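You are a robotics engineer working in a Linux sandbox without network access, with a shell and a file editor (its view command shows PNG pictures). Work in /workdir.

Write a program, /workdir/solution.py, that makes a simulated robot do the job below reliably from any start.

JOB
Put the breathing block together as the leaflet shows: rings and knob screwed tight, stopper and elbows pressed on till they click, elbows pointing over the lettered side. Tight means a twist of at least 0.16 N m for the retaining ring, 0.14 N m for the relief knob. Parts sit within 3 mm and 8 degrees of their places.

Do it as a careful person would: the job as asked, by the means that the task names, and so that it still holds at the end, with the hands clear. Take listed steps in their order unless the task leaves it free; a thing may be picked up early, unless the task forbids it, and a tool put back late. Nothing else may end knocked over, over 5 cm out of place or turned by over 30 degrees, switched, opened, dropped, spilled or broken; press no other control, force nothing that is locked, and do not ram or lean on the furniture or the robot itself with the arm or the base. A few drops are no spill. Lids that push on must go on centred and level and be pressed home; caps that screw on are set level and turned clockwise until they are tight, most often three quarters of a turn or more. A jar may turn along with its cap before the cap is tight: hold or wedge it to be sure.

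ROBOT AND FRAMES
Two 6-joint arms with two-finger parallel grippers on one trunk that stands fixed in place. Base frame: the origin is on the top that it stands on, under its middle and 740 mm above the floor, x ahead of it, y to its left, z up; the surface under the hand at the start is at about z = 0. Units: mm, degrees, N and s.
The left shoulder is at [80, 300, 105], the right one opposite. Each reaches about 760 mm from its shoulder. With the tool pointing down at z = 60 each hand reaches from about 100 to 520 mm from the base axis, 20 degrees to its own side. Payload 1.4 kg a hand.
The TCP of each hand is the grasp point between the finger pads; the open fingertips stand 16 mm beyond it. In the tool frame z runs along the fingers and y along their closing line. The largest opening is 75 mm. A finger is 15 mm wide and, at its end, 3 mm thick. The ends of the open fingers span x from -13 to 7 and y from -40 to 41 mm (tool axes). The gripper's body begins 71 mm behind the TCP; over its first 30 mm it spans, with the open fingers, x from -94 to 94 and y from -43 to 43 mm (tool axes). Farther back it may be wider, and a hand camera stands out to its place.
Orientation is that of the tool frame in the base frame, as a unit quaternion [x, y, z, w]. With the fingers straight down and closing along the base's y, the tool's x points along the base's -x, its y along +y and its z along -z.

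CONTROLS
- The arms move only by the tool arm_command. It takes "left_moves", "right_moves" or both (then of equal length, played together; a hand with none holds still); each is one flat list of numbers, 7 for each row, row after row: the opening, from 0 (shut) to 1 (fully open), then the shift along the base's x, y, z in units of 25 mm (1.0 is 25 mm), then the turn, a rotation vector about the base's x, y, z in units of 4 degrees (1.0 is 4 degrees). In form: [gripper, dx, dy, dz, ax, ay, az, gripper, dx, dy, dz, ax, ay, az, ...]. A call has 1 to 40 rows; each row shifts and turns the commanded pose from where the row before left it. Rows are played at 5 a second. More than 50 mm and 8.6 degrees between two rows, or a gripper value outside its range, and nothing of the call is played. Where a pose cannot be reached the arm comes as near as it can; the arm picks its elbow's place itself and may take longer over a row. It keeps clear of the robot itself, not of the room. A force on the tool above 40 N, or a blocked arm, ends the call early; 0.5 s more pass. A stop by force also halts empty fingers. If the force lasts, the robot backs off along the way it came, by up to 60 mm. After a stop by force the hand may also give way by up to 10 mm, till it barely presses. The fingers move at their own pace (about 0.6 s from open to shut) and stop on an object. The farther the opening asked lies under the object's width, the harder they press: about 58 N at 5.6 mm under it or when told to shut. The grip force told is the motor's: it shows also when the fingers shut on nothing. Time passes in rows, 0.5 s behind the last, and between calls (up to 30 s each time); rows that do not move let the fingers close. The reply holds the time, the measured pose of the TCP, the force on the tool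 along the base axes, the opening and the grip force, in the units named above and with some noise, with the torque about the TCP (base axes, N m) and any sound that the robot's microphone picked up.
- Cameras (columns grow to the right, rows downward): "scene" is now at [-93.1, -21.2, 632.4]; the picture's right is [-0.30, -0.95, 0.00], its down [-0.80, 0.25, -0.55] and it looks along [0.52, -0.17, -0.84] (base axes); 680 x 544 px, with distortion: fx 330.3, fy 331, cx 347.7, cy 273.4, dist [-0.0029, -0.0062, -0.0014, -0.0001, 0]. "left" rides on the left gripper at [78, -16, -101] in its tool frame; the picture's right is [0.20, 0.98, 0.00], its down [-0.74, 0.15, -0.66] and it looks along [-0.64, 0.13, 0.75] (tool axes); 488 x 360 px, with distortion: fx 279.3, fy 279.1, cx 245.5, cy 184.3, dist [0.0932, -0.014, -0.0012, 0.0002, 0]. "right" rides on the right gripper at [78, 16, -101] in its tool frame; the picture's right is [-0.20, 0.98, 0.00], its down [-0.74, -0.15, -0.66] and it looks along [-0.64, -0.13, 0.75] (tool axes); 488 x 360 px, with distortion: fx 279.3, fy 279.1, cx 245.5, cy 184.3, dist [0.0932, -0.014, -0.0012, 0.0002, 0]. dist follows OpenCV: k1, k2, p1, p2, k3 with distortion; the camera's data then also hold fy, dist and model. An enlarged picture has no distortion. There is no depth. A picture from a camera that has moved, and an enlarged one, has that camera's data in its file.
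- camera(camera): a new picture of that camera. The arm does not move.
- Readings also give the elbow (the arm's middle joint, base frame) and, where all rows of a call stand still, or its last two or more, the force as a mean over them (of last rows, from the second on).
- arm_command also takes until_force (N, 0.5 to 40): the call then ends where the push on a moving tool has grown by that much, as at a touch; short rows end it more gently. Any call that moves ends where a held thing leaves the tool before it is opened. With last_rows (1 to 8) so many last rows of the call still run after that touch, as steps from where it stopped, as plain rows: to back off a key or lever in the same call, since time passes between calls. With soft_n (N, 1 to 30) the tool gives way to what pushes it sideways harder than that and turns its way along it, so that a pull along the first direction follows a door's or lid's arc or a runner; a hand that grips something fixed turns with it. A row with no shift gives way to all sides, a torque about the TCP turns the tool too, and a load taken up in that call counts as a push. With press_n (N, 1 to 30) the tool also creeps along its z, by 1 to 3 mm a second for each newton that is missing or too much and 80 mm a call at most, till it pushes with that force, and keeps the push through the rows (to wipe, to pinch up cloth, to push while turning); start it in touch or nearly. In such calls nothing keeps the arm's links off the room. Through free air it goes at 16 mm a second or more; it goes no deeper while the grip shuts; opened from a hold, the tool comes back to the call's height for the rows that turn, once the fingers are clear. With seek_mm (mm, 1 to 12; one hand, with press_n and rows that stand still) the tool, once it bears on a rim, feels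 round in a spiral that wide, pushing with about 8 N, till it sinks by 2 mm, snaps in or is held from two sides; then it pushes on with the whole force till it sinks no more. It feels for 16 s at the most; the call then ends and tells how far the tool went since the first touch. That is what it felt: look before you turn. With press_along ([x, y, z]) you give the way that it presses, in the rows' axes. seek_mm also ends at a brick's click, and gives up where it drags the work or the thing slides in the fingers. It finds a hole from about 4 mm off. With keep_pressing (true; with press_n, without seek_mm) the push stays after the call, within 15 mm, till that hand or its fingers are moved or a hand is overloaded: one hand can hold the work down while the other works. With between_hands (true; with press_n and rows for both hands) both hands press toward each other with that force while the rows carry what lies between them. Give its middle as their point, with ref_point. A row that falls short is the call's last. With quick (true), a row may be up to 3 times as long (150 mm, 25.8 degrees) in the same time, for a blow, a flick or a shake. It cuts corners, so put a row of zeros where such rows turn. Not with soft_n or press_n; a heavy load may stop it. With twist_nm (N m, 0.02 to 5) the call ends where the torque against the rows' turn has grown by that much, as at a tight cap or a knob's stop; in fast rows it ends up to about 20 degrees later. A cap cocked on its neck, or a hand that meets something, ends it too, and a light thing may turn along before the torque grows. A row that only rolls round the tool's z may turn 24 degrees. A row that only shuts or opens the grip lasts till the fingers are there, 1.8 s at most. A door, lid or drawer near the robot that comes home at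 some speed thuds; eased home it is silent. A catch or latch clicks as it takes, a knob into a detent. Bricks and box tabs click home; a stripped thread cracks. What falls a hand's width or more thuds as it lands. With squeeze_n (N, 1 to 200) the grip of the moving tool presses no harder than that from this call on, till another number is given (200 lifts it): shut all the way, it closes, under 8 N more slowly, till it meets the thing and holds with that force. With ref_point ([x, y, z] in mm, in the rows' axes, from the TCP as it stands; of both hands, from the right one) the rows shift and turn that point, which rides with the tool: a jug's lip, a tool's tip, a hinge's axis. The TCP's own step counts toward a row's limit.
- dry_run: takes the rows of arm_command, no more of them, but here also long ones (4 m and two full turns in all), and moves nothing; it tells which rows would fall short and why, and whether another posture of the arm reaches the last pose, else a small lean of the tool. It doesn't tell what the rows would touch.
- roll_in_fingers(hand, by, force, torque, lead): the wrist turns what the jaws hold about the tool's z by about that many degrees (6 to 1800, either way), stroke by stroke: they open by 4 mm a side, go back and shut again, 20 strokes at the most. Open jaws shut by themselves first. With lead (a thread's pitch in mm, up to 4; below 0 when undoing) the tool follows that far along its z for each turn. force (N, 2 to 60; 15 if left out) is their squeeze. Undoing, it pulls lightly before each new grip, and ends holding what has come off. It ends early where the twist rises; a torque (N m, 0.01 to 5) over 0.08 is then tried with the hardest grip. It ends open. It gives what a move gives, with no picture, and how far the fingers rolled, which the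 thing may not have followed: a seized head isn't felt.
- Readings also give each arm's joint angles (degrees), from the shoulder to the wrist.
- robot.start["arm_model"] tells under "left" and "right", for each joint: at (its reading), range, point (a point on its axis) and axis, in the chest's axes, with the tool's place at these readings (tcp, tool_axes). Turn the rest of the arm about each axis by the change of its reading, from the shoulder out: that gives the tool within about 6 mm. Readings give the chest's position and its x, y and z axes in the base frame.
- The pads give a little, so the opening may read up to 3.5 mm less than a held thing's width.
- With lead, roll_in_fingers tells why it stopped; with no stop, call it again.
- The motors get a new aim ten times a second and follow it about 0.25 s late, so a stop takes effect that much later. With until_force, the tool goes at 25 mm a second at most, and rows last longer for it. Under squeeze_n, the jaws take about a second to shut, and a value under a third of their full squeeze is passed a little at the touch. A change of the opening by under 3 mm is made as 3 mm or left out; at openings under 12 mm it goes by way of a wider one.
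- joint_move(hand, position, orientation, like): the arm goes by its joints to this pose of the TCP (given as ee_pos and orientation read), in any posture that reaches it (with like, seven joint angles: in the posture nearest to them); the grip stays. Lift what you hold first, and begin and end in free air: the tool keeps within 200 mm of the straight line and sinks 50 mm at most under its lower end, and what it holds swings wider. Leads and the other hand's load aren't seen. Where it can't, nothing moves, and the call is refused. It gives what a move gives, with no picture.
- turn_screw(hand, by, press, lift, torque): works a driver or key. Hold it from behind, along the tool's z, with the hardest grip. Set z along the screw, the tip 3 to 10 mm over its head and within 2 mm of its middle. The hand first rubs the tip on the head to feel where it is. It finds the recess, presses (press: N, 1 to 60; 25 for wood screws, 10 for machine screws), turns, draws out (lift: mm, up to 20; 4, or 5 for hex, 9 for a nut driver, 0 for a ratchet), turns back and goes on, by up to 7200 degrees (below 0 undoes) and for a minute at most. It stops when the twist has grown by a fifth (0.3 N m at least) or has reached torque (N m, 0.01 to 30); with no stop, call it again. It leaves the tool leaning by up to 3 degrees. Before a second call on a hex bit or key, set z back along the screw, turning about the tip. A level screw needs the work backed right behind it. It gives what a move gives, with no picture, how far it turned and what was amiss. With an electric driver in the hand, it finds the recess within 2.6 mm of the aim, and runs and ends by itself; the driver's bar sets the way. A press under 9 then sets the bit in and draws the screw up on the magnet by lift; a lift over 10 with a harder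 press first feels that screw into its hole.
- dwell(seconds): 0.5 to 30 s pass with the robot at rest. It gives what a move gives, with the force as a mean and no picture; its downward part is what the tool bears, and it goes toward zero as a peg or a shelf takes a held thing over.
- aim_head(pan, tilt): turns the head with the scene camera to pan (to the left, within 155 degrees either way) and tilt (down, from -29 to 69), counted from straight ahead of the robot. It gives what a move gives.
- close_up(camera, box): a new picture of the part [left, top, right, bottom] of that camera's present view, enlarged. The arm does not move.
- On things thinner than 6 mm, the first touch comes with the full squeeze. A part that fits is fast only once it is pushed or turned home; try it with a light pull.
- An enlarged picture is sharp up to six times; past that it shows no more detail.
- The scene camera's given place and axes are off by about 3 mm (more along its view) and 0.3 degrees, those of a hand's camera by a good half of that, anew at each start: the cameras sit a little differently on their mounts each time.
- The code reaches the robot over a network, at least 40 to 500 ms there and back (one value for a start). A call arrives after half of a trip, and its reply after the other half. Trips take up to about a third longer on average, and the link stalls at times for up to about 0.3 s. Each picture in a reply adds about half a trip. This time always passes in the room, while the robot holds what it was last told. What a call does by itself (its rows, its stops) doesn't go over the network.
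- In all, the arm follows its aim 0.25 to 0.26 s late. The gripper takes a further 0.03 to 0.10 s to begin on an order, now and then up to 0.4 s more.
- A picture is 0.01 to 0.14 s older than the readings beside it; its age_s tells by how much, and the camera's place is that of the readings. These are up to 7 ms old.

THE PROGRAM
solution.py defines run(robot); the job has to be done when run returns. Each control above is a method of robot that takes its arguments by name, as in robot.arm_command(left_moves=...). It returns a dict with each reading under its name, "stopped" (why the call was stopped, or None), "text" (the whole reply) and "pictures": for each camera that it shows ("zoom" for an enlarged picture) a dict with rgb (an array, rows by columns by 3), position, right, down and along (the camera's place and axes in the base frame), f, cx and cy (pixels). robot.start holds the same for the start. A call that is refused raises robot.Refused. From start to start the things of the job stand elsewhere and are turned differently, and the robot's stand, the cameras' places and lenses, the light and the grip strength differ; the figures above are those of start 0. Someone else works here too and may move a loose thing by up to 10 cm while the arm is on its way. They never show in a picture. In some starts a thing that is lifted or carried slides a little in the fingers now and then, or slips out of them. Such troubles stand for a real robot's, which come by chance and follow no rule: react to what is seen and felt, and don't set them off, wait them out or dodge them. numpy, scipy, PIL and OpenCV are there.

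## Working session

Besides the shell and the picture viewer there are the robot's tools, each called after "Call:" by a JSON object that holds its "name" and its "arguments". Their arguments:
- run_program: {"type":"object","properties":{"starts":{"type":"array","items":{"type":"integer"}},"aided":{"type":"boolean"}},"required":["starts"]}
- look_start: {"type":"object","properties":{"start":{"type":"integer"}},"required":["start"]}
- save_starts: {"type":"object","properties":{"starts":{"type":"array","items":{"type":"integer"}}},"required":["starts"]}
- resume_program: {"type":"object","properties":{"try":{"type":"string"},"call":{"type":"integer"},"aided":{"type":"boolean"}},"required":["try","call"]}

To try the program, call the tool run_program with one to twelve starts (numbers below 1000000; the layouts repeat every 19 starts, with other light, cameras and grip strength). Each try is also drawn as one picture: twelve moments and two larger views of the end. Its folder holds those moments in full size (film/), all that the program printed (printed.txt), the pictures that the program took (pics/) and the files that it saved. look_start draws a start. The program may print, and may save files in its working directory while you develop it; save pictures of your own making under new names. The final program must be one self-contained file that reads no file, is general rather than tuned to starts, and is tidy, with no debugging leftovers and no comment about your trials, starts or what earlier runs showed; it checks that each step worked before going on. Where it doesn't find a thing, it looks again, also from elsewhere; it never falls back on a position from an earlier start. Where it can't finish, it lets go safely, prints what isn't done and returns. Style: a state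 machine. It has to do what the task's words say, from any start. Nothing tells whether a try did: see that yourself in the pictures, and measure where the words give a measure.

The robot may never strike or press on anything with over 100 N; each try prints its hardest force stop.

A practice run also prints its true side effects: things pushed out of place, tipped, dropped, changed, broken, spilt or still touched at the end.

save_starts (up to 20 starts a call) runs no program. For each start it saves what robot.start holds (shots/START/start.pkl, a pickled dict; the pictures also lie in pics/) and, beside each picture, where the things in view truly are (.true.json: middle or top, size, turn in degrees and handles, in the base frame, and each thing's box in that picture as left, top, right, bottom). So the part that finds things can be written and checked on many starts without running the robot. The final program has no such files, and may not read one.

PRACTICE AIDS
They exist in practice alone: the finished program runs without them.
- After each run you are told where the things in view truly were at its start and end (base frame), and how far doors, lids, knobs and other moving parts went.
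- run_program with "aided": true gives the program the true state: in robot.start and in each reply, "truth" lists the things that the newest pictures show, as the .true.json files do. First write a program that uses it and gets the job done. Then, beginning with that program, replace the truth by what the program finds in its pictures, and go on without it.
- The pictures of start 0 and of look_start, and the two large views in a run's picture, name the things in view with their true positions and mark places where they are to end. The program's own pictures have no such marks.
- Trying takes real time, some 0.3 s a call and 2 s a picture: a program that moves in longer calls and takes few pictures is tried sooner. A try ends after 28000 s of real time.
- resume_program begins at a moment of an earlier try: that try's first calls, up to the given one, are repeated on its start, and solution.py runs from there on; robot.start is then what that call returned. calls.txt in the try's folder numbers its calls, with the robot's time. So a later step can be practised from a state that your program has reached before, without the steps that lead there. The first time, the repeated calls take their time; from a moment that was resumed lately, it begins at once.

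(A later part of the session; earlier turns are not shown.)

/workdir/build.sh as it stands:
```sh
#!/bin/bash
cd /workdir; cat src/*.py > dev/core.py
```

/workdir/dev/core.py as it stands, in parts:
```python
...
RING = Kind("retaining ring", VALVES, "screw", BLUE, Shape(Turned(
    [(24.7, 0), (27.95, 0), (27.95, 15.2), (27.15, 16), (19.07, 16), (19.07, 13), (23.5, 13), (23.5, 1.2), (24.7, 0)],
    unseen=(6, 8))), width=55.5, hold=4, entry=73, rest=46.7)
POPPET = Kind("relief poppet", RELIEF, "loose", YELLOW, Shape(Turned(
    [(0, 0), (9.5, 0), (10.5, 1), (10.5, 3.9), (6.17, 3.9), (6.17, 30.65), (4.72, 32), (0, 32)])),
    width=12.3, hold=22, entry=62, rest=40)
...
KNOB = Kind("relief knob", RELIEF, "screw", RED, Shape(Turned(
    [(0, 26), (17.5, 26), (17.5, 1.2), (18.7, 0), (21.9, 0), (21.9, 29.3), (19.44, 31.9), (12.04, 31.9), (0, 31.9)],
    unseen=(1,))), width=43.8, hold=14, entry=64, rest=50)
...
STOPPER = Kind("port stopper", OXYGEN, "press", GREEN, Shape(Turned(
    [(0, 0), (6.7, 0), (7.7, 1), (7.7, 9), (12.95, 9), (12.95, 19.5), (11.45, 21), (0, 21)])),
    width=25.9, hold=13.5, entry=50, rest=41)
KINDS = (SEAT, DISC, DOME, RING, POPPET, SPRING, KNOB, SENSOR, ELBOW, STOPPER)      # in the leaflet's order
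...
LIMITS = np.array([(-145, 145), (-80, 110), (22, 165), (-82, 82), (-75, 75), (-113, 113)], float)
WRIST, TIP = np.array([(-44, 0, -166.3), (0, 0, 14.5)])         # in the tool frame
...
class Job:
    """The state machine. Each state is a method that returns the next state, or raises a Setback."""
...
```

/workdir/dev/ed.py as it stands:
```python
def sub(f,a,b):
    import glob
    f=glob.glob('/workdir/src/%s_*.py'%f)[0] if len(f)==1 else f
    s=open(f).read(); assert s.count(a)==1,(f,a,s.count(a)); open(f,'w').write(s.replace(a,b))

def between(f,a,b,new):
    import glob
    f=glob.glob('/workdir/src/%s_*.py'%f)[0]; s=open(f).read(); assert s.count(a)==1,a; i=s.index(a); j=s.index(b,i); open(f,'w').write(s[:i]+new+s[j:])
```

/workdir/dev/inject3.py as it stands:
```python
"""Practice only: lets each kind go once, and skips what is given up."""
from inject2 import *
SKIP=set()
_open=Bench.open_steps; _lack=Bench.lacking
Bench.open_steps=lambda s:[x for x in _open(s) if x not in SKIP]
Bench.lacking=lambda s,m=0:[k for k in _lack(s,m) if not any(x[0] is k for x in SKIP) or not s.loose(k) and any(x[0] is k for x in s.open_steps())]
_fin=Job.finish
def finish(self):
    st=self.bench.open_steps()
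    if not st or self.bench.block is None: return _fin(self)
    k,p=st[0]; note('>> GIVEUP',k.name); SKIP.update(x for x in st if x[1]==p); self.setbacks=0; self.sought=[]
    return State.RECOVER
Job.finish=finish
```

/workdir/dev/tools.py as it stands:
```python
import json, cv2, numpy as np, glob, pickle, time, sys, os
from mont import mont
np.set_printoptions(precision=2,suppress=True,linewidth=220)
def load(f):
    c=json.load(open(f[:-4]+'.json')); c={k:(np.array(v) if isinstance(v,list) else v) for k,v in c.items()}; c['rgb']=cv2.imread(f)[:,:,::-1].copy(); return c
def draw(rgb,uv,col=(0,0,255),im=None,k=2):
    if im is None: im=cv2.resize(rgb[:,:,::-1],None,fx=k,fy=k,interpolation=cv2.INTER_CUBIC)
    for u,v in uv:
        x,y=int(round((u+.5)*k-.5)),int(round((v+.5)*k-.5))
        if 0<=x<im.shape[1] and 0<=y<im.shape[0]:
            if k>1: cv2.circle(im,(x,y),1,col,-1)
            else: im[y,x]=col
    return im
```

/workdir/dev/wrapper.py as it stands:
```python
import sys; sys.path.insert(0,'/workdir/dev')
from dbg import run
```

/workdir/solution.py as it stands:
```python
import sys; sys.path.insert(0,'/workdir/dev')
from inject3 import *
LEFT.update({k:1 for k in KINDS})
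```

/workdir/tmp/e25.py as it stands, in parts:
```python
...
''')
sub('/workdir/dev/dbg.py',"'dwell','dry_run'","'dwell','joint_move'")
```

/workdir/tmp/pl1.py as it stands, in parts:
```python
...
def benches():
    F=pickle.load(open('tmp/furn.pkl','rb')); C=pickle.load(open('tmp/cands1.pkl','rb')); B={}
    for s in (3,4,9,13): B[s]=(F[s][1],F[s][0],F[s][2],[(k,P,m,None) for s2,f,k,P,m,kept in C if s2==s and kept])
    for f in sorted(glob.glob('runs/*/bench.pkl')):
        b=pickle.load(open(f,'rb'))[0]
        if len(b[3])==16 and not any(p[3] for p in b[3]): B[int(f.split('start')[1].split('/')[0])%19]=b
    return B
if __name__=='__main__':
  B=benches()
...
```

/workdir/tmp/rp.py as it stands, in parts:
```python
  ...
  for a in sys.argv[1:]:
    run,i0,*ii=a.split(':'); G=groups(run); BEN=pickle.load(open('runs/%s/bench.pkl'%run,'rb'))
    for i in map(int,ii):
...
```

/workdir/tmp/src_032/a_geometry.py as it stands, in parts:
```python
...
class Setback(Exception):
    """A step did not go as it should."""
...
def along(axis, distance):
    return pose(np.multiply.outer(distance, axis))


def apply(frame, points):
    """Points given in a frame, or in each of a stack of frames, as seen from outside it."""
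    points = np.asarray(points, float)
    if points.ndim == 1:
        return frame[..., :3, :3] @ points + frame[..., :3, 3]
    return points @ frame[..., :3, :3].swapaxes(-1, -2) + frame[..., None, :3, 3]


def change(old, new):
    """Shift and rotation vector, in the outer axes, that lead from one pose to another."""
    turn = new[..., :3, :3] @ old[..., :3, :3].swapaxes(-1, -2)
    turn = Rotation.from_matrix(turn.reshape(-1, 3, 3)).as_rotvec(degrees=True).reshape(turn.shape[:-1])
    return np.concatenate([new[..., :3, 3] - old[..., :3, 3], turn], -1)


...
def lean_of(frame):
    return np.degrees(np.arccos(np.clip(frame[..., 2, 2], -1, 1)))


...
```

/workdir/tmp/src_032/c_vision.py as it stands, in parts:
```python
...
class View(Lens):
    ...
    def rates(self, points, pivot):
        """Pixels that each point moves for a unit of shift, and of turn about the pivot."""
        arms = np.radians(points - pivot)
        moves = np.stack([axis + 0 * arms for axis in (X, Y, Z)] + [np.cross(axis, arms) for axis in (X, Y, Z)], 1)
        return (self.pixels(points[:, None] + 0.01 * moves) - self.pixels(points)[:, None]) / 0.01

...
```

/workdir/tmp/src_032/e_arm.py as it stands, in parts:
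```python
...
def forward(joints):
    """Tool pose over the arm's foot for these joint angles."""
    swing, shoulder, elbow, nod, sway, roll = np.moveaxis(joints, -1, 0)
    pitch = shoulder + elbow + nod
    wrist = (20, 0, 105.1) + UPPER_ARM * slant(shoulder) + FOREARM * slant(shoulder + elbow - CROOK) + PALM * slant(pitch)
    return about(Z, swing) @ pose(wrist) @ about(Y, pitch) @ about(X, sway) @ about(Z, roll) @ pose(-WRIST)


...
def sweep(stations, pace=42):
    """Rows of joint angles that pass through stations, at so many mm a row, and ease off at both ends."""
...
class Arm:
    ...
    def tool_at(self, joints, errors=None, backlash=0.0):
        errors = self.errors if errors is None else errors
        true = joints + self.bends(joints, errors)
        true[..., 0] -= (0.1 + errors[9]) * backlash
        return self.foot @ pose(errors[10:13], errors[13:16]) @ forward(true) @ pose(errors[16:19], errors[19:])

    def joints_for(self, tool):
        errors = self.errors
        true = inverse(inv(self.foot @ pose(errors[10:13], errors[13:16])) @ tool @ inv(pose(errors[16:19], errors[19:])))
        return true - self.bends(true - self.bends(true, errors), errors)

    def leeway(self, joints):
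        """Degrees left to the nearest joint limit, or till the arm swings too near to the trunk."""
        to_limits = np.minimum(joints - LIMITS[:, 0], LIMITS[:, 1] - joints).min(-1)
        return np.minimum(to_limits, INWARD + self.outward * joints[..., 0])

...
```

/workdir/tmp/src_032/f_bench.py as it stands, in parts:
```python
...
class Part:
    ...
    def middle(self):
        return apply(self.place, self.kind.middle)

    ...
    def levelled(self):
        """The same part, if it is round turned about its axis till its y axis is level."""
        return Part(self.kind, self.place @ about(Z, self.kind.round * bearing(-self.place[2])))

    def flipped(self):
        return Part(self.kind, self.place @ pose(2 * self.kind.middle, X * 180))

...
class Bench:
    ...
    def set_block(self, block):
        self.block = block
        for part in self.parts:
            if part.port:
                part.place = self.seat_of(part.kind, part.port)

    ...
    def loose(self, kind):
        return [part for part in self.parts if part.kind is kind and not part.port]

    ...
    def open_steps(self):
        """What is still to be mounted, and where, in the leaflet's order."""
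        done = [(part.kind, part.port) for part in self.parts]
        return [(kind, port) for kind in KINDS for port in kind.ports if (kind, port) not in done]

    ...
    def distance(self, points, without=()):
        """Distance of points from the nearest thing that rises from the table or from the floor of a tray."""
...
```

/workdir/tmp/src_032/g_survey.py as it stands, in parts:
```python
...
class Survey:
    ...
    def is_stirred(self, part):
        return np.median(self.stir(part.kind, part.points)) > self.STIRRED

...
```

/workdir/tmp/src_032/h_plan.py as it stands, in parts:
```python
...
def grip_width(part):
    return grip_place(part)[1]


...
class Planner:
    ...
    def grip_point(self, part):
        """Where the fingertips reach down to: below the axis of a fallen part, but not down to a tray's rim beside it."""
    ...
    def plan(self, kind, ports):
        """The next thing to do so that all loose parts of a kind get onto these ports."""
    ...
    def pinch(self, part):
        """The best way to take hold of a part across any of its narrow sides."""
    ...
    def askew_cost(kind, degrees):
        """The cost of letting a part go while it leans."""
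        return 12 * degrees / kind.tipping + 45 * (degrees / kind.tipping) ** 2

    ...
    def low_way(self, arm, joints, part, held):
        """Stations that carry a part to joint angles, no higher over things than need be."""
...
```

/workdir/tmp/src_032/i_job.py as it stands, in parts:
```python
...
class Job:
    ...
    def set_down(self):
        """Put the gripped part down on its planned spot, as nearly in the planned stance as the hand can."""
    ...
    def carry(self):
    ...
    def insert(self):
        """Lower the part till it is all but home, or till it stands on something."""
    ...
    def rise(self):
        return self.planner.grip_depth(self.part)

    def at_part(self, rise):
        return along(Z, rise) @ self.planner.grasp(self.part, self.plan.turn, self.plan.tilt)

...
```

View /workdir/tmp/m.png

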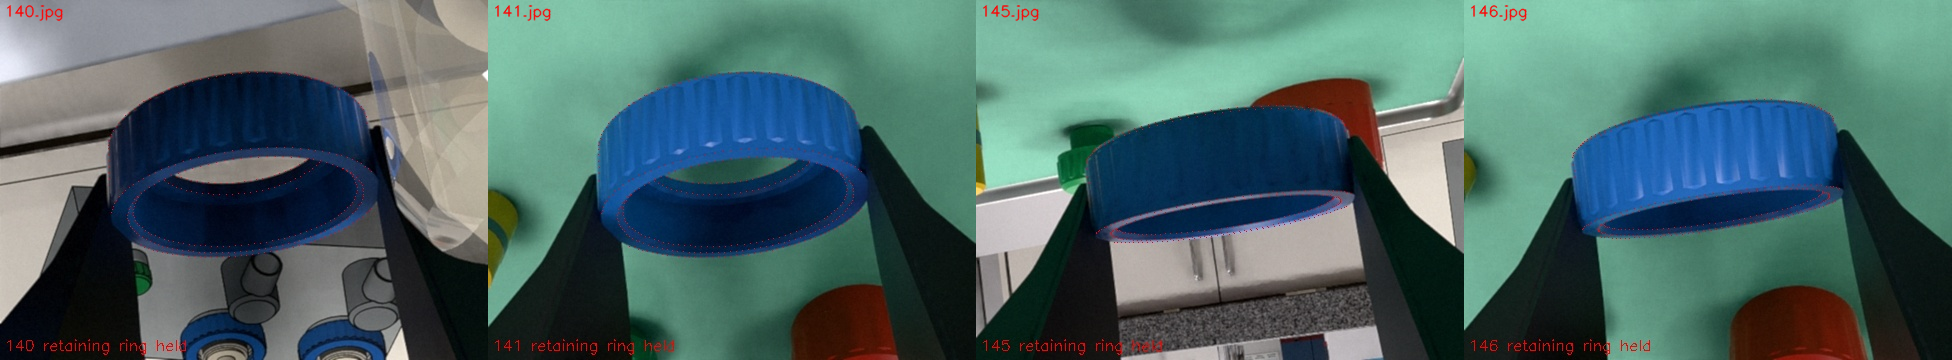

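```bash
cd /workdir && cat tmp/pl1.py | head -40; cat > tmp/rg1.py <<'EOF'
import sys; sys.path.insert(0,'dev'); sys.path.insert(0,'tmp')
from pl1 import *
class Stop(Exception): pass
def job_at(run,i):
    j=Job(R); b=j.bench; b.block,b.trays,b.leaflet,ps=pickle.load(open('runs/%s/bench.pkl'%run,'rb'))[i]; b.parts=[Part(KINDS[k],P,m,port) for k,P,m,port in ps]; return j
def put(j,p):
    j.plan,j.arm,j.part=p,p.arm,p.part; p.part.place=p.place; j.held=inv(j.at_part(0))@p.place; j.arm.width=grip_width(p.part); T=[]
    def bring(t): T.append(t); raise Stop
    j.bring=bring
    try: j.set_down()
    except Stop: return along(Z,-15)@T[0]@j.held
if __name__=='__main__':
  for run,K in (('032_start113',RING),('032_start110',KNOB),('032_start99',KNOB),('032_start96',STOPPER),('032_start108',POPPET)):
    BEN=pickle.load(open('runs/%s/bench.pkl'%run,'rb')); seen=[]
    for i in range(len(BEN)):
        j=job_at(run,i)
        if not j.bench.open_steps() or j.bench.open_steps()[0][0] is not K or len(j.bench.loose(K))!=1: continue
        q=j.bench.loose(K)[0]
        if any(norm(q.middle-s)<20 for s in seen) or 10<lean_of(q.place)<170: continue
        seen.append(q.middle)
        if lean_of(q.place)<10: q.place=q.flipped().place
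        p=j.planner.plan(K,[x for k,x in j.bench.open_steps() if k is K])
        print(run[-3:],i,q.middle.round(),'cost %.0f'%p.cost,p.arm and (p.arm.side,p.tilt,round(p.stand.lean),'let go at %.0f'%lean_of(put(j,p))),flush=True)
EOF
python3 tmp/rg1.py
```

```text
import sys; sys.path.insert(0,'dev')
from core import *
from tools import *
class R: start=pickle.load(open('shots/0/start.pkl','rb'))
def benches():
    F=pickle.load(open('tmp/furn.pkl','rb')); C=pickle.load(open('tmp/cands1.pkl','rb')); B={}
    for s in (3,4,9,13): B[s]=(F[s][1],F[s][0],F[s][2],[(k,P,m,None) for s2,f,k,P,m,kept in C if s2==s and kept])
    for f in sorted(glob.glob('runs/*/bench.pkl')):
        b=pickle.load(open(f,'rb'))[0]
        if len(b[3])==16 and not any(p[3] for p in b[3]): B[int(f.split('start')[1].split('/')[0])%19]=b
    return B
if __name__=='__main__':
  B=benches()
  for s in list(map(int,sys.argv[1:])) or sorted(B):
    j=Job(R); b=j.bench; b.block,b.trays,b.leaflet,ps=B[s]; b.parts=[Part(KINDS[k],P,m,port) for k,P,m,port in ps]; o=[]; t0=time.time()
    for it in range(45):
        st=b.open_steps()
        if not st: break
        k=st[0][0]
        for j.planner.daring in (0,3,6):
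            p=j.planner.plan(k,[q for kk,q in st if kk is k])
            if p.cost<np.inf: break
        if p.cost==np.inf:
            o.append('!!!NO '+k.name); q=b.loose(k)[0]; q.port=st[0][1]; b.set_block(b.block); continue
        o.append('%s%s%s%d:%.0f'%(p.part.kind.name.split()[1][:4],">" if p.port else "_" if p.stand.lean else "~",p.arm.side[0].upper(),p.tilt,p.cost))
        if p.port: p.part.port=p.port; b.set_block(b.block)
        else: p.part.place=p.stand.place
    print(s,'%ds'%(time.time()-t0),' '.join(o),flush=True)
113 18 [ 473. -518.   16.] cost 52 ('right', np.float64(50.0), 90, 'let go at 125')
113 19 [441. -77.   8.] cost 60 ('right', np.float64(20.0), 90, 'let go at 153')
113 20 [ 353. -384.   16.] cost 50 ('right', np.float64(47.5), 90, 'let go at 128')
113 24 [ 145. -103.    8.] cost 51 ('right', np.float64(47.5), 90, 'let go at 127')
113 25 [ 314. -424.   16.] cost 50 ('right', np.float64(47.5), 90, 'let go at 128')
110 28 [ 272. -540.   24.] cost 49 ('right', np.float64(52.5), 90, 'let go at 95')
110 29 [ 348. -578.   16.] cost 49 ('right', np.float64(55.0), 90, 'let go at 92')
t99 27 [ 433. -249.   24.] cost 48 ('left', np.float64(55.0), 90, 'let go at 90')
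t99 28 [ 406. -116.   16.] cost 50 ('right', np.float64(55.0), 90, 'let go at 103')
t96 43 [ 343. -482.   19.] cost 45 ('right', np.float64(47.5), 90, 'let go at 102')
t96 46 [ 427. -483.   19.] cost 45 ('right', np.float64(47.5), 90, 'let go at 101')
108 22 [423. 312.  24.] cost 48 ('left', np.float64(55.0), 99, 'let go at 123')
108 23 [378. 172.  24.] cost 48 ('right', np.float64(55.0), 99, 'let go at 105')
```

```bash
cd /workdir && cat > tmp/e33.py <<'EOF'
import sys; sys.path.insert(0,'dev')
from ed import sub, between
sub('h','''    def askew_cost(kind, degrees):
        """The cost of letting a part go while it leans."""
        return''','''    def askew_cost(kind, degrees, lying=False):
        """The cost of letting a part go so far from upright, or from lying on its side."""
        if lying:
            return degrees / 5 + 40 * (degrees / (90 - kind.tipping)) ** 4
        return''')
sub('h','costs = put[backward] + askew / 5 + onward.min()','costs = put[backward] + self.askew_cost(kind, askew, True) + onward.min()')
sub('i','''        askew = lean_of(inv(stand.place) @ places)
        costs += askew / 5 if stand.lean else self.planner.askew_cost(kind, askew)
''','''        costs += self.planner.askew_cost(kind, lean_of(inv(stand.place) @ places), stand.lean != 0)
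''')
sub('i','''            self.part.place, self.part.hidden = self.arm.tool @ self.held, False
''','''            self.part.place, self.part.hidden = Part(self.part.kind, self.arm.tool @ self.held).levelled().place, False
''')
sub('e','''    @staticmethod
    def bends(joints, errors):''','''    def limited(self, joints):
        """Joint angles within the limits. The other joints make up for one that is at its limit, in place more than in turn."""
        near, weights = np.clip(joints, *LIMITS.T), (1, 1, 1, 0.5, 0.5, 0.5)
        free = near == joints
        for _ in range(0 if free.all() else 2):
            miss = change(forward(near), forward(joints))
            near[free] += np.linalg.lstsq((self.rates(near)[free] * weights).T, miss * weights, rcond=0.01)[0]
        return np.clip(near, *LIMITS.T)

    @staticmethod
    def bends(joints, errors):''')
sub('e','''        for joints in path:
            self.ways''','''        for joints in map(self.limited, path):
            self.ways''')
EOF
python3 tmp/e33.py && ./build.sh && python3 tmp/rg1.py; python3 - <<'EOF'
import sys; sys.path.insert(0,'/workdir/dev'); sys.path.insert(0,'/workdir/tmp')
from rg1 import *
a=Job(R).arms[1]
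for j in ([10,20,60,88,10,30],[10,60,20,40,10,30],[10,20,60,70,10,118],[10,20,60,70,80,10],[150,20,60,70,0,10]):
    j=np.array(j,float); n=a.limited(j); print(n.round(1),change(forward(j),forward(n)).round(1),change(forward(j),forward(np.clip(j,*LIMITS.T))).round(1))
j=job_at('032_start105',-1); q=j.bench.loose(STOPPER)[0]
for j.planner.daring in (0,3,6):
    p=j.planner.plan(STOPPER,['oxygen']); c=j.planner.pinch(q); print(j.planner.daring,p.cost,p.turn,p.tilt,'pinch',c.cost,c.turn,c.tilt,c.opening)
print(j.planner.grip_point(q))
EOF
```

```text
113 18 [ 473. -518.   16.] cost 62 ('right', np.float64(52.5), 90, 'let go at 98')
113 19 [441. -77.   8.] cost 108 ('right', np.float64(30.0), 90, 'let go at 105')
113 20 [ 353. -384.   16.] cost 60 ('right', np.float64(-35.0), 90, 'let go at 90')
113 24 [ 145. -103.    8.] cost 60 ('right', np.float64(-32.5), 90, 'let go at 92')
113 25 [ 314. -424.   16.] cost 60 ('right', np.float64(-32.5), 90, 'let go at 92')
110 28 [ 272. -540.   24.] cost 49 ('right', np.float64(55.0), 90, 'let go at 92')
110 29 [ 348. -578.   16.] cost 49 ('right', np.float64(55.0), 90, 'let go at 92')
t99 27 [ 433. -249.   24.] cost 48 ('left', np.float64(55.0), 90, 'let go at 90')
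t99 28 [ 406. -116.   16.] cost 50 ('right', np.float64(55.0), 90, 'let go at 90')
t96 43 [ 343. -482.   19.] cost 46 ('right', np.float64(47.5), 90, 'let go at 100')
t96 46 [ 427. -483.   19.] cost 45 ('right', np.float64(47.5), 90, 'let go at 101')
108 22 [423. 312.  24.] cost 49 ('right', np.float64(57.5), 99, 'let go at 105')
108 23 [378. 172.  24.] cost 48 ('right', np.float64(55.0), 99, 'let go at 105')
[10.  15.4 66.6 82.   9.8 29.4] [-0.  -0.  -0.2  0.7 -3.8  0.6] [25.1  4.4  2.7  1.  -5.9 -0. ]
[10.  59.1 22.  38.8 10.  30. ] [-0.  -0.  -0.   0.  -0.1  0. ] [ -2.   -0.4 -14.7  -0.3   2.   -0. ]
[  9.1  20.   60.1  69.1   8.  113. ] [ 0.  -0.1 -0.  -0.8 -0.1  4.3] [-3.1  1.1 -2.  -2.6  0.4  4.3]
[ 9.4 19.  58.7 70.6 75.   8.3] [ 0.  -0.1 -0.   4.1  0.7  2.3] [  6.2   5.  -12.1   4.3   0.8   2.5]
[145.   19.3  62.3  68.1 -13.    8.5] [ 0.6  0.7 -0.  -8.6  6.   2.8] [19.3 31.5  0.  -0.   0.  -5. ]
0 16.84169596476049 180 25.0 pinch 8.513934535095057 120 2.5 49.73630883343918
3 16.310570128149294 180 30.0 pinch 8.513934535095057 120 2.5 49.73630883343918
6 16.310570128149294 180 30.0 pinch 8.513934535095057 120 2.5 49.73630883343918
[ 371.92 -304.76    6.21]
```

```bash
cd /workdir && cat > tmp/e34.py <<'EOF'
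import sys; sys.path.insert(0,'dev')
from ed import sub, between
sub('h','''    points = [(x, opening / 2 + y, z) for x, z in ((7.2, 12.6), (0, 14.5), (-7, 16.5)) for y in (0, 3)]''',
'''    points = [(x, opening / 2 + y, TIP[2] - 0.275 * x) for x in np.linspace(-7.1, 7.1, 5) for y in (0, 3)]''')
sub('g','''        self.mistakes = []                  # sightings that the hand did not bear out
''','''        self.mistakes = []                  # sightings that the hand did not bear out
        self.barred = []                    # parts that the fingers could not get round
''')
sub('g','''        """Whether something has come to lie there that the hand has failed on twice since it last pinched at it."""
        failures = sum(wrong.kind is part.kind and norm(wrong.middle - part.middle) < 25 for wrong in self.mistakes)
        return failures % 3 == 2 and self.is_stirred(part)
''','''        """Whether something does lie there that the hand has failed on twice since it last pinched at it."""
        failures = sum(other.kind is part.kind and norm(other.middle - part.middle) < 25
                       for other in self.mistakes + self.barred)
        return failures % 3 == 2 and (part.merit > self.SURE or self.is_stirred(part))
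''')
sub('i','''                    break
                raise Setback(f"the fingers met''','''                    break
                self.surveyor.barred.append(copy(self.part))
                raise Setback(f"the fingers met''')
EOF
python3 tmp/e34.py && ./build.sh && python3 - <<'EOF'
import sys; sys.path.insert(0,'/workdir/dev'); sys.path.insert(0,'/workdir/tmp')
from rg1 import *
j=job_at('032_start105',-1); q=j.bench.loose(STOPPER)[0]
for j.planner.daring in (0,3):
    p=j.planner.plan(STOPPER,['oxygen']); c=j.planner.pinch(q); print(j.planner.daring,p.cost,p.turn,p.tilt,'pinch',c.cost,c.turn,c.tilt,c.opening)
EOF
python3 dev/summ.py 032 q | sed 's/<![0-9]* INJECT[^>]*> <![0-9]* CARRY: dropped>/DROP/g; s/APPROACH: [a-z]* [a-z]* is not where it was/moved/g; s/GRASP: fingers are \([0-9]*\) mm[^>]*/w\1/g; s/GRASP: fingers met[^>]*/met/g; s/stopped in row[^>]*held thing left[^>]*/slip/g; s/<![0-9]* TEXT[^>]*>//g; s/([0-9.]*,[0-9]*)//g' | grep -v "^032" | cut -c1-1150
```

```text
0 inf 0 -50.0 pinch 8.513934535095057 120 2.5 49.73630883343918
3 20.097473116598962 180 30.0 pinch 8.513934535095057 120 2.5 49.73630883343918
   seat>L12:1 DROP seat>R12:2 seat>L17:2 disc>L15:1 disc>R17:1 <!182 INJECT valve disc [328.1 -321.4 113.3]> THUD <!182 CARRY: dropped> disc~R-32:44 disc>R15:1 dome>R12:1 <!267 INJECT valve dome [341.5 -101.3 130.8]> THUD <!267 CARRY: dropped> dome>L15:1 <!280 moved> dome>L15:1 dome~R-7:51 dome~R52:14 dome>R17:1 ring>R5:4  ring>L20:6 <!507 INJECT retaining ring [421.1 165.9 133.4]> THUD <!507 CARRY: dropped> ring~L15:11 <!527 LIFT: slip> ring~L17:12 <!545 LIFT: retaining ring does not sit in fingers as it should> ring>L20:6  popp>L15:2 <!659 INJECT relief poppet [339.1 255.1 195.7]> THUD <!659 CARRY: dropped> popp~L7:55 popp~R50:18 popp>R10:1 spri>L12:2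 DROP spri>R10:9 knob>R10:3 <!891 INJECT relief knob [242.2 -32.6 217.1]> THUD <!891 CARRY: dropped> knob^R27:15 knob~R-37:15 <!934 w31> knob~R-5:39 knob>R7:4  sens>R15:1 sens~L47:19 sens>L12:1 DROP sens>L17:4 elbo>L15:1 DROP elbo>L15:1 elbo>R17:2 <!1255 CARRY: slip> elbo>R17:2 <!1275 CARRY: hose elbow can't be mounted in this grip> elbo>R20:2 stop>R7:2 <!1346 INJECT port stopper [171.0 -0.4 190.4]> THUD <!1346 CARRY: dropped> stop^R-32:21  <!1366 PINCH: arm fell short> stop^R-32:22  
   seat>R10:1 seat>L15:1 DROP seat>L17:1 disc>R10:0 disc>L17:1 DROP disc^L-10:15 disc~L0:62 disc~L-35:44 disc>L17:2 dome>R12:1 DROP dome>R15:1 dome~R22:39 dome~R52:16 dome>L20:3 ring>R7:3  ring>L20:6 <!540 INJECT retaining ring [356.4 194.3 152.8]> THUD <!540 CARRY: dropped> ring>L20:6  <!630 CHECK: retaining ring does not sit right on INSP valve port> <!632 SURVEY: row 3 steps farther than a row can; nothing moved> ring>R10:20  popp>R25:2 <!774 INJECT relief poppet [385.8 72.7 133.7]> THUD <!774 CARRY: dropped> popp~L5:43 popp~L50:18 popp>R12:1 spri>L37:7 DROP spri>L37:7 knob>R5:3 DROP knob~R47:50 knob~R50:14 knob>R7:3  sens>L10:1 DROP sens>R5:3 sens>L30:10 elbo~R7:8 elbo>R10:1 DROP elbo~L-17:10 elbo>R17:3 elbo~R37:19 elbo~R47:12 elbo>R10:1 stop~R30:16 <!1411 met> stop~R27:16 ! stop~R25:17 ! stop~R25:18 ! stop~R22:19 ! stop~R27:19 ! stop~R25:19 ! stop~R25:18 ! stop~R25:20 ! stop~R22:20 ! stop~R22:19 ! <!1571 GIVEUP port stopper> <!1575 The breathing block is put together.>
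   seat>L10:1 seat>R10:2 <!83 moved> seat>R10:1 DROP seat~R25:7 <!118 moved> seat~L45:13 seat>L15:2 disc>R10:1 disc>L12:2 DROP disc~L47:62 disc~L0:61 <!283 w2> disc~L50:42 disc>L10:2 dome>R12:1 DROP dome>L12:1 dome>R17:4 ring>R5:3  ring>L5:4 DROP ring>R12:20  popp~L32:52 popp~L40:31 popp>L10:1 DROP popp>L7:1 spri>L10:1 DROP spri>L10:1 knob>R7:5 <!807 INJECT relief knob [319.9 -200.5 201.5]> THUD <!807 CARRY: dropped> knob~L30:27 knob>L10:3  sens>L10:1 DROP sens>L12:1 sens~R50:17 sens>R12:1 elbo>L7:3 DROP elbo~R7:8 elbo>R12:2 elbo~L-2:41 elbo~R50:14 elbo>R15:1 stop>R12:2 <!1261 INJECT port stopper [283.6 82.5 111.6]> THUD <!1261 CARRY: dropped> <!1267 SURVEY: row 3 steps farther than a row can; nothing moved> <!1341 CHOOSE: no port stopper is to be seen> ! ! <!1489 GIVEUP port stopper> <!1493 The breathing block is put together.>
   seat>R7:1 DROP seat>R10:1 seat~L60:48 <!105 moved> <!116 SURVEY: row 3 steps farther than a row can; nothing moved> seat~L60:48 <!130 met> seat~R15:7 seat>R5:1 disc>R10:0 <!253 moved> disc>R7:0 disc>R12:2 DROP disc>R10:2 dome>R10:1 <!360 INJECT valve dome [332.1 -417.0 129.3]> THUD <!360 CARRY: dropped> dome>R10:1 dome~R55:47 dome~R52:14 dome>R10:0 ring>R2:3  ring>R7:3 <!597 INJECT retaining ring [349.4 -149.0 136.2]> THUD <!597 CARRY: dropped> ring>R2:4  popp>R12:3 <!702 INJECT relief poppet [384.5 -38.5 152.1]> THUD <!702 CARRY: dropped> popp~L17:50 popp~L-32:21 popp>R5:2 spri>R17:5 <!823 INJECT relief spring [333.1 -207.9 192.0]> THUD <!823 CARRY: dropped> spri~R0:10 <!835 moved> spri~R37:28 spri>R10:2 knob>R-7:5 DROP knob>R-7:8 <!936 moved> knob~R55:50 knob~R50:17 <!975 w51> knob~R-35:16 ! knob~R52:16 ! knob~R52:16 ! knob~R10:12 <!1042 w31> knob~R22:12 ! knob^R5:7 knob~R25:12 ! knob~R27:12 ! <!1128 GIVEUP relief knob> sens>R10:1 sens>R7:1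 DROP sens>R7:1 elbo>R15:3 elbo>R15:4 <!1270 INJECT hose elbow [234.2 -600.5 188.9]> THUD <!1270 CARRY: dropped> elbo~R47:46 elbo~R-35:14 elbo>R10:2 stop>R10:2 <!1382 INJECT port stopper [342
   seat>R12:1 DROP seat>L15:2 seat~R-12:50 seat~R50:17 seat>R10:1 disc>R12:1 DROP disc>L17:1 disc~R-5:59 disc~R50:39 disc>R12:1 dome>R12:1 dome>L17:1 <!385 INJECT valve dome [367.9 33.3 134.4]> THUD <!385 CARRY: dropped> dome~L52:46 dome~L55:19 dome>L17:1 ring>R15:5  ring>R22:8 DROP ring~R30:60 ring>R5:4 <!632 moved> ring~R45:51 ring>R5:4 ! ring^R5:10 ring~R50:54 <!713 SET_DOWN: slip> ring>R5:4 <!734 moved> ring~R45:52 ring>R5:4 ! ring~R47:52 ring>R5:5 ! ring^R15:11 ring~R45:53 <!869 GIVEUP retaining ring> popp>R27:4 <!885 INJECT relief poppet [206.4 -64.2 187.7]> THUD <!885 CARRY: dropped> popp~R25:48 popp~R50:17 <!937 LIFT: slip> popp>R12:1 <!947 moved> popp>R15:1 spri>L40:8 <!1001 INJECT relief spring [444.6 -65.8 140.1]> THUD <!1001 CARRY: dropped> spri~L5:17 <!1015 moved> spri~L47:18 spri>R10:2 knob>R12:4 <!1163 INJECT relief knob [411.5 -275.6 119.2]> THUD <!1163 CARRY: dropped> knob>R7:4 <!1176 moved> knob~R55:49 knob~R50:15 knob>R2:4  sens>R10:1 DROP sens>R10:1 sens>L10:2 elbo>L15:2 DROP elbo>L17:2 elbo>R10:3 stop>R12:1 DROP stop~R45:43 stop~R-2:12 stop>R12:1 <!1624 The breathing block is put together.>
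   seat>R7:1 seat>L12:1 DROP seat>R5:2 disc>R10:1 DROP disc>R7:1 disc~L45:9 disc>L15:1 dome>R7:1 dome>L15:2 <!302 INJECT valve dome [370.0 119.8 149.1]> THUD <!302 CARRY: dropped> dome~L-17:40 <!324 LIFT: fingers are 12 mm apart, which does not fit valve dome> dome>L15:2 <!336 moved> dome~L50:49 dome~L47:18 dome>L15:2 ring>R7:3 DROP ring>R15:8  ring>R-7:12  popp>R15:1 DROP popp>R15:1 spri^R52:24 <!802 CHOOSE: no hand can get at relief spring> spri^R-12:31 spri~R42:21 <!920 moved> spri~L-27:18 spri>R20:2 DROP spri~L-30:21 spri>R15:1 knob>R7:3 <!1189 INJECT relief knob [351.4 -224.8 204.9]> THUD <!1189 CARRY: dropped> knob~R-37:54 knob~R-35:15 knob>R10:4  sens>R12:1 DROP sens>R10:1 sens>L-12:8 elbo>R12:1 DROP elbo~L12:8 elbo>R17:2 elbo~R-32:15 elbo>R12:1 stop^R-10:7 stop~R47:13 stop>R10:1 DROP stop~R0:39 stop~R-5:12 stop>R10:1 <!1751 The breathing block is put together.>
   seat>R10:1 DROP seat>R10:1 <!72 moved> seat>R12:1 seat>L17:2 disc>R10:1 disc>L20:4 DROP disc>L20:4 dome>R10:1 dome>L20:2 <!278 INJECT valve dome [288.0 134.2 186.1]> THUD <!278 CARRY: dropped> dome~L37:44 <!290 moved> dome~R25:8 ! dome^L17:8 dome~L-10:46 dome~R52:18 dome>R-2:3 ring>R7:3 DROP ring>R7:3   ring>L20:7  popp>L10:1 DROP popp>L10:1 spri>L10:2 DROP spri~L52:14 spri>L10:1 knob>R10:4 DROP knob^R-10:8 knob~R-32:17 knob>R5:3  sens>L17:1 sens>R12:1 DROP sens^L37:14 sens~L45:17 sens>L30:4 <!1075 Lifting to try again: flow sensor stands 14 mm high.> elbo>L25:8 <!1110 INJECT hose elbow [389.4 84.5 125.0]> THUD <!1110 CARRY: dropped> <!1116 SURVEY: row 3 steps farther than a row can; nothing moved> elbo~R25:10 elbo>R10:3 elbo~R40:20 elbo>R15:1 stop>R12:1 DROP stop~R20:55 <!1288 moved> stop~L30:46 ! stop^L50:42 elbo>R17:5 stop>L10:1 <!1471 The breathing block is put together.>
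   seat>R10:1 DROP seat>R10:1 seat>L7:1 disc>R10:1 <!147 INJECT valve disc [367.1 -125.1 123.5]> THUD <!147 CARRY: dropped> disc>L12:2 disc~L25:55 disc>L7:1 dome>L7:1 <!266 INJECT valve dome [315.7 154.7 131.5]> THUD <!266 CARRY: dropped> dome>R10:1 dome^L-25:22 dome>L7:1 ring>L7:3 DROP ring>R5:3  ring~L52:48 ring~L52:14 ring>L7:3  popp>L15:1 DROP popp~L2:52 <!715 met> popp^L27:15 popp~L5:45 popp~L50:19 popp>L20:2 spri>L15:1 DROP spri~L42:14 spri>L17:1 knob>R17:6 <!1033 INJECT relief knob [328.7 -231.8 191.7]> THUD <!1033 CARRY: dropped> knob>R15:6 <!1045 moved> knob~R55:49 knob~R2:11 <!1091 w31> knob~R2:12 ! knob^R2:7 knob~R27:11 ! knob~R30:11 ! knob^R7:8 knob~R10:12 ! knob~R7:12 ! knob^R17:6 knob~R32:12 ! <!1266 GIVEUP relief knob> sens>R10:1 sens~L-5:40 sens~L47:13 sens>L5:1 <!1369 INJECT flow sensor [344.0 275.1 120.2]> THUD <!1369 CARRY: dropped> sens>L5:2 elbo>L15:2 elbo>R7:2 DROP elbo~R45:14 elbo>R10:2 stop>R10:2 DROP stop>R10:2 <!1604 The breathing block is put together.>
```

```bash
cd /workdir && cat tmp/pl3.py
```

```text
import sys; sys.path.insert(0,'dev'); sys.path.insert(0,'tmp')
from pl1 import *
B=benches(); rng=np.random.default_rng(int(sys.argv[1])); only=sys.argv[2:]
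def settle(kind,place,level):
    st=[s for s in kind.stances('fallen')+kind.stances('upright')]
    if not Part(kind,place).lean: return place
    best=min(st,key=lambda s:norm(change(s,place)[3:]) if not kind.round else norm(s[:3,2]-place[:3,2]))
    P=pose(apply(place,kind.middle))@best@pose(-kind.middle)
    return kind.grounded(P,level)
for ki,kind in enumerate(KINDS):
  if only and str(ki) not in only: continue
  sts=[s for s in kind.stances('fallen') if abs(s[1,1]-1)<0.02 or abs(s[0,0]-1)<1e-6]
  seen=set()
  for st in sts:
    key=tuple(np.round(st[2,:3],2))
    if key in seen: continue
    seen.add(key)
    for rep in range(3):
      s=sorted(B)[rng.integers(len(B))]
      j=Job(R); b=j.bench; b.block,b.trays,b.leaflet,ps=B[s]; b.parts=[Part(KINDS[k],P,m,port) for k,P,m,port in ps]
      for k2 in KINDS[:ki]:
        for p,port in zip(b.loose(k2),k2.ports): p.port=port
      if len(kind.ports)>1: b.loose(kind)[rng.integers(2)].port=kind.ports[rng.integers(2)]
      b.set_block(b.block)
      part=b.loose(kind)[0]; spot=part.middle*(1,1,0)
      part.place=kind.grounded(pose(spot,Z*rng.uniform(0,360))@st@pose(-kind.middle),b.ground(spot))
      o=[]; t0=time.time(); L=part.lean
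      for it in range(5):
        ports=[q for kk,q in b.open_steps() if kk is kind]
        for j.planner.daring in (0,3,6):
            p=j.planner.plan(kind,ports)
            if p.cost<np.inf: break
        if p.cost==np.inf: o.append('!!!NO'); break
        extra=''
        if p.stand is not None and not p.stand.lean:
            t=p.tilt+lean_toward(p.place,yaw_of(p.place)+p.turn); extra='(put %d)'%wrapped(t)
        o.append('%s%s%d%s:%.0f%s'%(">" if p.port else "_" if p.stand.lean else "~",p.arm.side[0].upper(),p.tilt,extra,p.cost,'*'*(j.planner.daring//3)))
        if p.port: break
        part.place=settle(kind,p.stand.place,b.ground(p.stand.middle))
      print('%-15s lean %4d/%3d bench %2d %2ds'%(kind.name,L,lean_of(st),s,time.time()-t0),' '.join(o),flush=True)
```

```bash
cd /workdir && cat > tmp/lw1.py <<'EOF'
import sys; sys.path.insert(0,'dev'); sys.path.insert(0,'tmp')
from rg1 import *
import os
CASES=[]
if os.path.exists('tmp/lw1.pkl'): CASES=pickle.load(open('tmp/lw1.pkl','rb'))
else:
  B=benches()
  for s in (0,2,4,5,6,7,8,9,11,12,15,17,18):
    j=Job(R); b=j.bench; b.block,b.trays,b.leaflet,ps=B[s]; b.parts=[Part(KINDS[k],P,m,port) for k,P,m,port in ps]
    for it in range(45):
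        st=b.open_steps()
        if not st: break
        k=st[0][0]; p=j.planner.plan(k,[q for kk,q in st if kk is k])
        if p.port:
            j.plan,j.arm,j.part,j.block=p,p.arm,p.part,b.block; j.held=inv(j.at_part(0))@p.place; T=[]
            def bring(t): T.append(t); raise Stop
            j.bring=bring
            try: j.carry()
            except Stop: CASES.append((s,(b.block,b.trays,b.leaflet,[(KINDS.index(q.kind),q.place,1,q.port) for q in b.parts]),b.parts.index(p.part),j.arms.index(p.arm),j.held,j.at_part(j.rise()+HOVER),T[0]))
            p.part.port=p.port; b.set_block(b.block)
        else: p.part.place=p.stand.place
  pickle.dump(CASES,open('tmp/lw1.pkl','wb'))
H={}
for s,bb,pi,ai,held,t0,t1 in CASES:
    j=Job(R); b=j.bench; b.block,b.trays,b.leaflet,ps=bb; b.parts=[Part(KINDS[k],P,m,port) for k,P,m,port in ps]; a=j.arms[ai]; q=b.parts[pi]
    a.wanted=a.joints_for(t0); a.width=q.kind.width; w=j.planner.low_way(a,a.joints_for(t1),q,held); path=sweep(w,22)
    H.setdefault(q.kind.name,[]).append('%d%s'%((a.tool_at(path)@held)[:,2,3].max(),'H'*(len(w)==6)))
for k,v in H.items(): print(k[-6:],' '.join(v))
EOF
time python3 tmp/lw1.py
```

```text
e seat 76 80 81 100 77 93 77 104 89 77 78 77 77 90 97 96 92 74 74 82 74 74 74 92 92 85
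e disc 129 199H 100 100 116 101 106 119 100 118 100 195H 102 116 118 133 118 113 114 99 101 102 114 215H 101 124
e dome 118 110 110 119 111 116 112 109 117 179H 110 112 109 116 124 123 118 109 118 109 110 114 113 116 109 115
g ring 126 213H 214H 203H 212H 215H 214H 204H 115 211H 121 122 116 207H 207H 202H 192H 203H 118 209H 115 130 124 204H 210H 115
poppet 186H 81 83 177H 82 119 87 180H 121 88 142 81 181H
spring 190H 92 91 109 93 110 92 180H 123 99 188H 90 187H
f knob 206H 104 106 207H 203H 124 198H 106 102 206H 204H 193H 104
sensor 117 88 100 75 78 187H 131 72 77 188H 112 82 106 184H 102 104 78 109 72 94 103 82 86 185H 105 108
 elbow 94 194H 103 107 86 118 86 105 90 120 104 105 87 197H 89 201H 86 116 98 90 96 196H 109 95 110 198H
topper 190H 113 68 193H 68 117 68 107 98 104 123 70 77
real	1m15.033s
user	2m6.016s
sys	0m5.702s
```

```bash
cd /workdir && cat > tmp/e35.py <<'EOF'
import sys; sys.path.insert(0,'dev')
from ed import sub, between
sub('h','''            lifted = arm.joints_for(along(Z, level - ends[:, 2, 3]) @ ends)
            points = apply(arm.tool_at(np.linspace(*lifted, 40)), shell)
            if arm.leeway(lifted).min() > 1 and min(self.bench.distance(points, [part]).min(), points[..., 2].min() - 8) > 15:
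''','''            lifted = [arm.limited(angles) for angles in arm.joints_for(along(Z, level - ends[:, 2, 3]) @ ends)]
            points = apply(arm.tool_at(np.linspace(*lifted, 40)), shell)
            if min(self.bench.distance(points, [part]).min(), points[..., 2].min() - 8) > 15:
''')
EOF
python3 tmp/e35.py && ./build.sh && python3 tmp/lw1.py
```

```text
e seat 76 80 81 100 77 93 77 104 89 77 78 77 77 90 97 96 92 74 74 82 74 74 74 92 92 85
e disc 129 125 100 100 116 101 106 119 100 118 100 120 102 116 118 133 118 113 114 99 101 102 114 141 101 124
e dome 118 110 110 119 111 116 112 109 117 127 110 112 109 116 124 123 118 109 118 109 110 114 113 116 109 115
g ring 126 121 116 142 116 118 119 123 115 130 121 122 116 119 124 136 122 123 118 117 115 130 124 156 119 115
poppet 151 81 83 116 82 119 87 111 121 88 142 81 112
spring 131 92 91 109 93 110 92 108 123 99 160 90 134
f knob 120 104 106 117 109 124 102 106 102 118 113 128 104
sensor 117 88 100 75 78 108 131 72 77 137 112 82 106 114 102 104 78 109 72 94 103 82 86 137 105 108
 elbow 94 120 103 107 86 118 86 105 90 120 104 105 87 119 89 119 86 116 98 90 96 120 109 95 110 106
topper 144 113 68 113 68 117 68 107 98 104 123 70 77
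```

```bash
cd /workdir && cp dev/wrapper.py solution.py && rm -rf tmp/src_033 && cp -r src tmp/src_033
```

```text
(no output)
```

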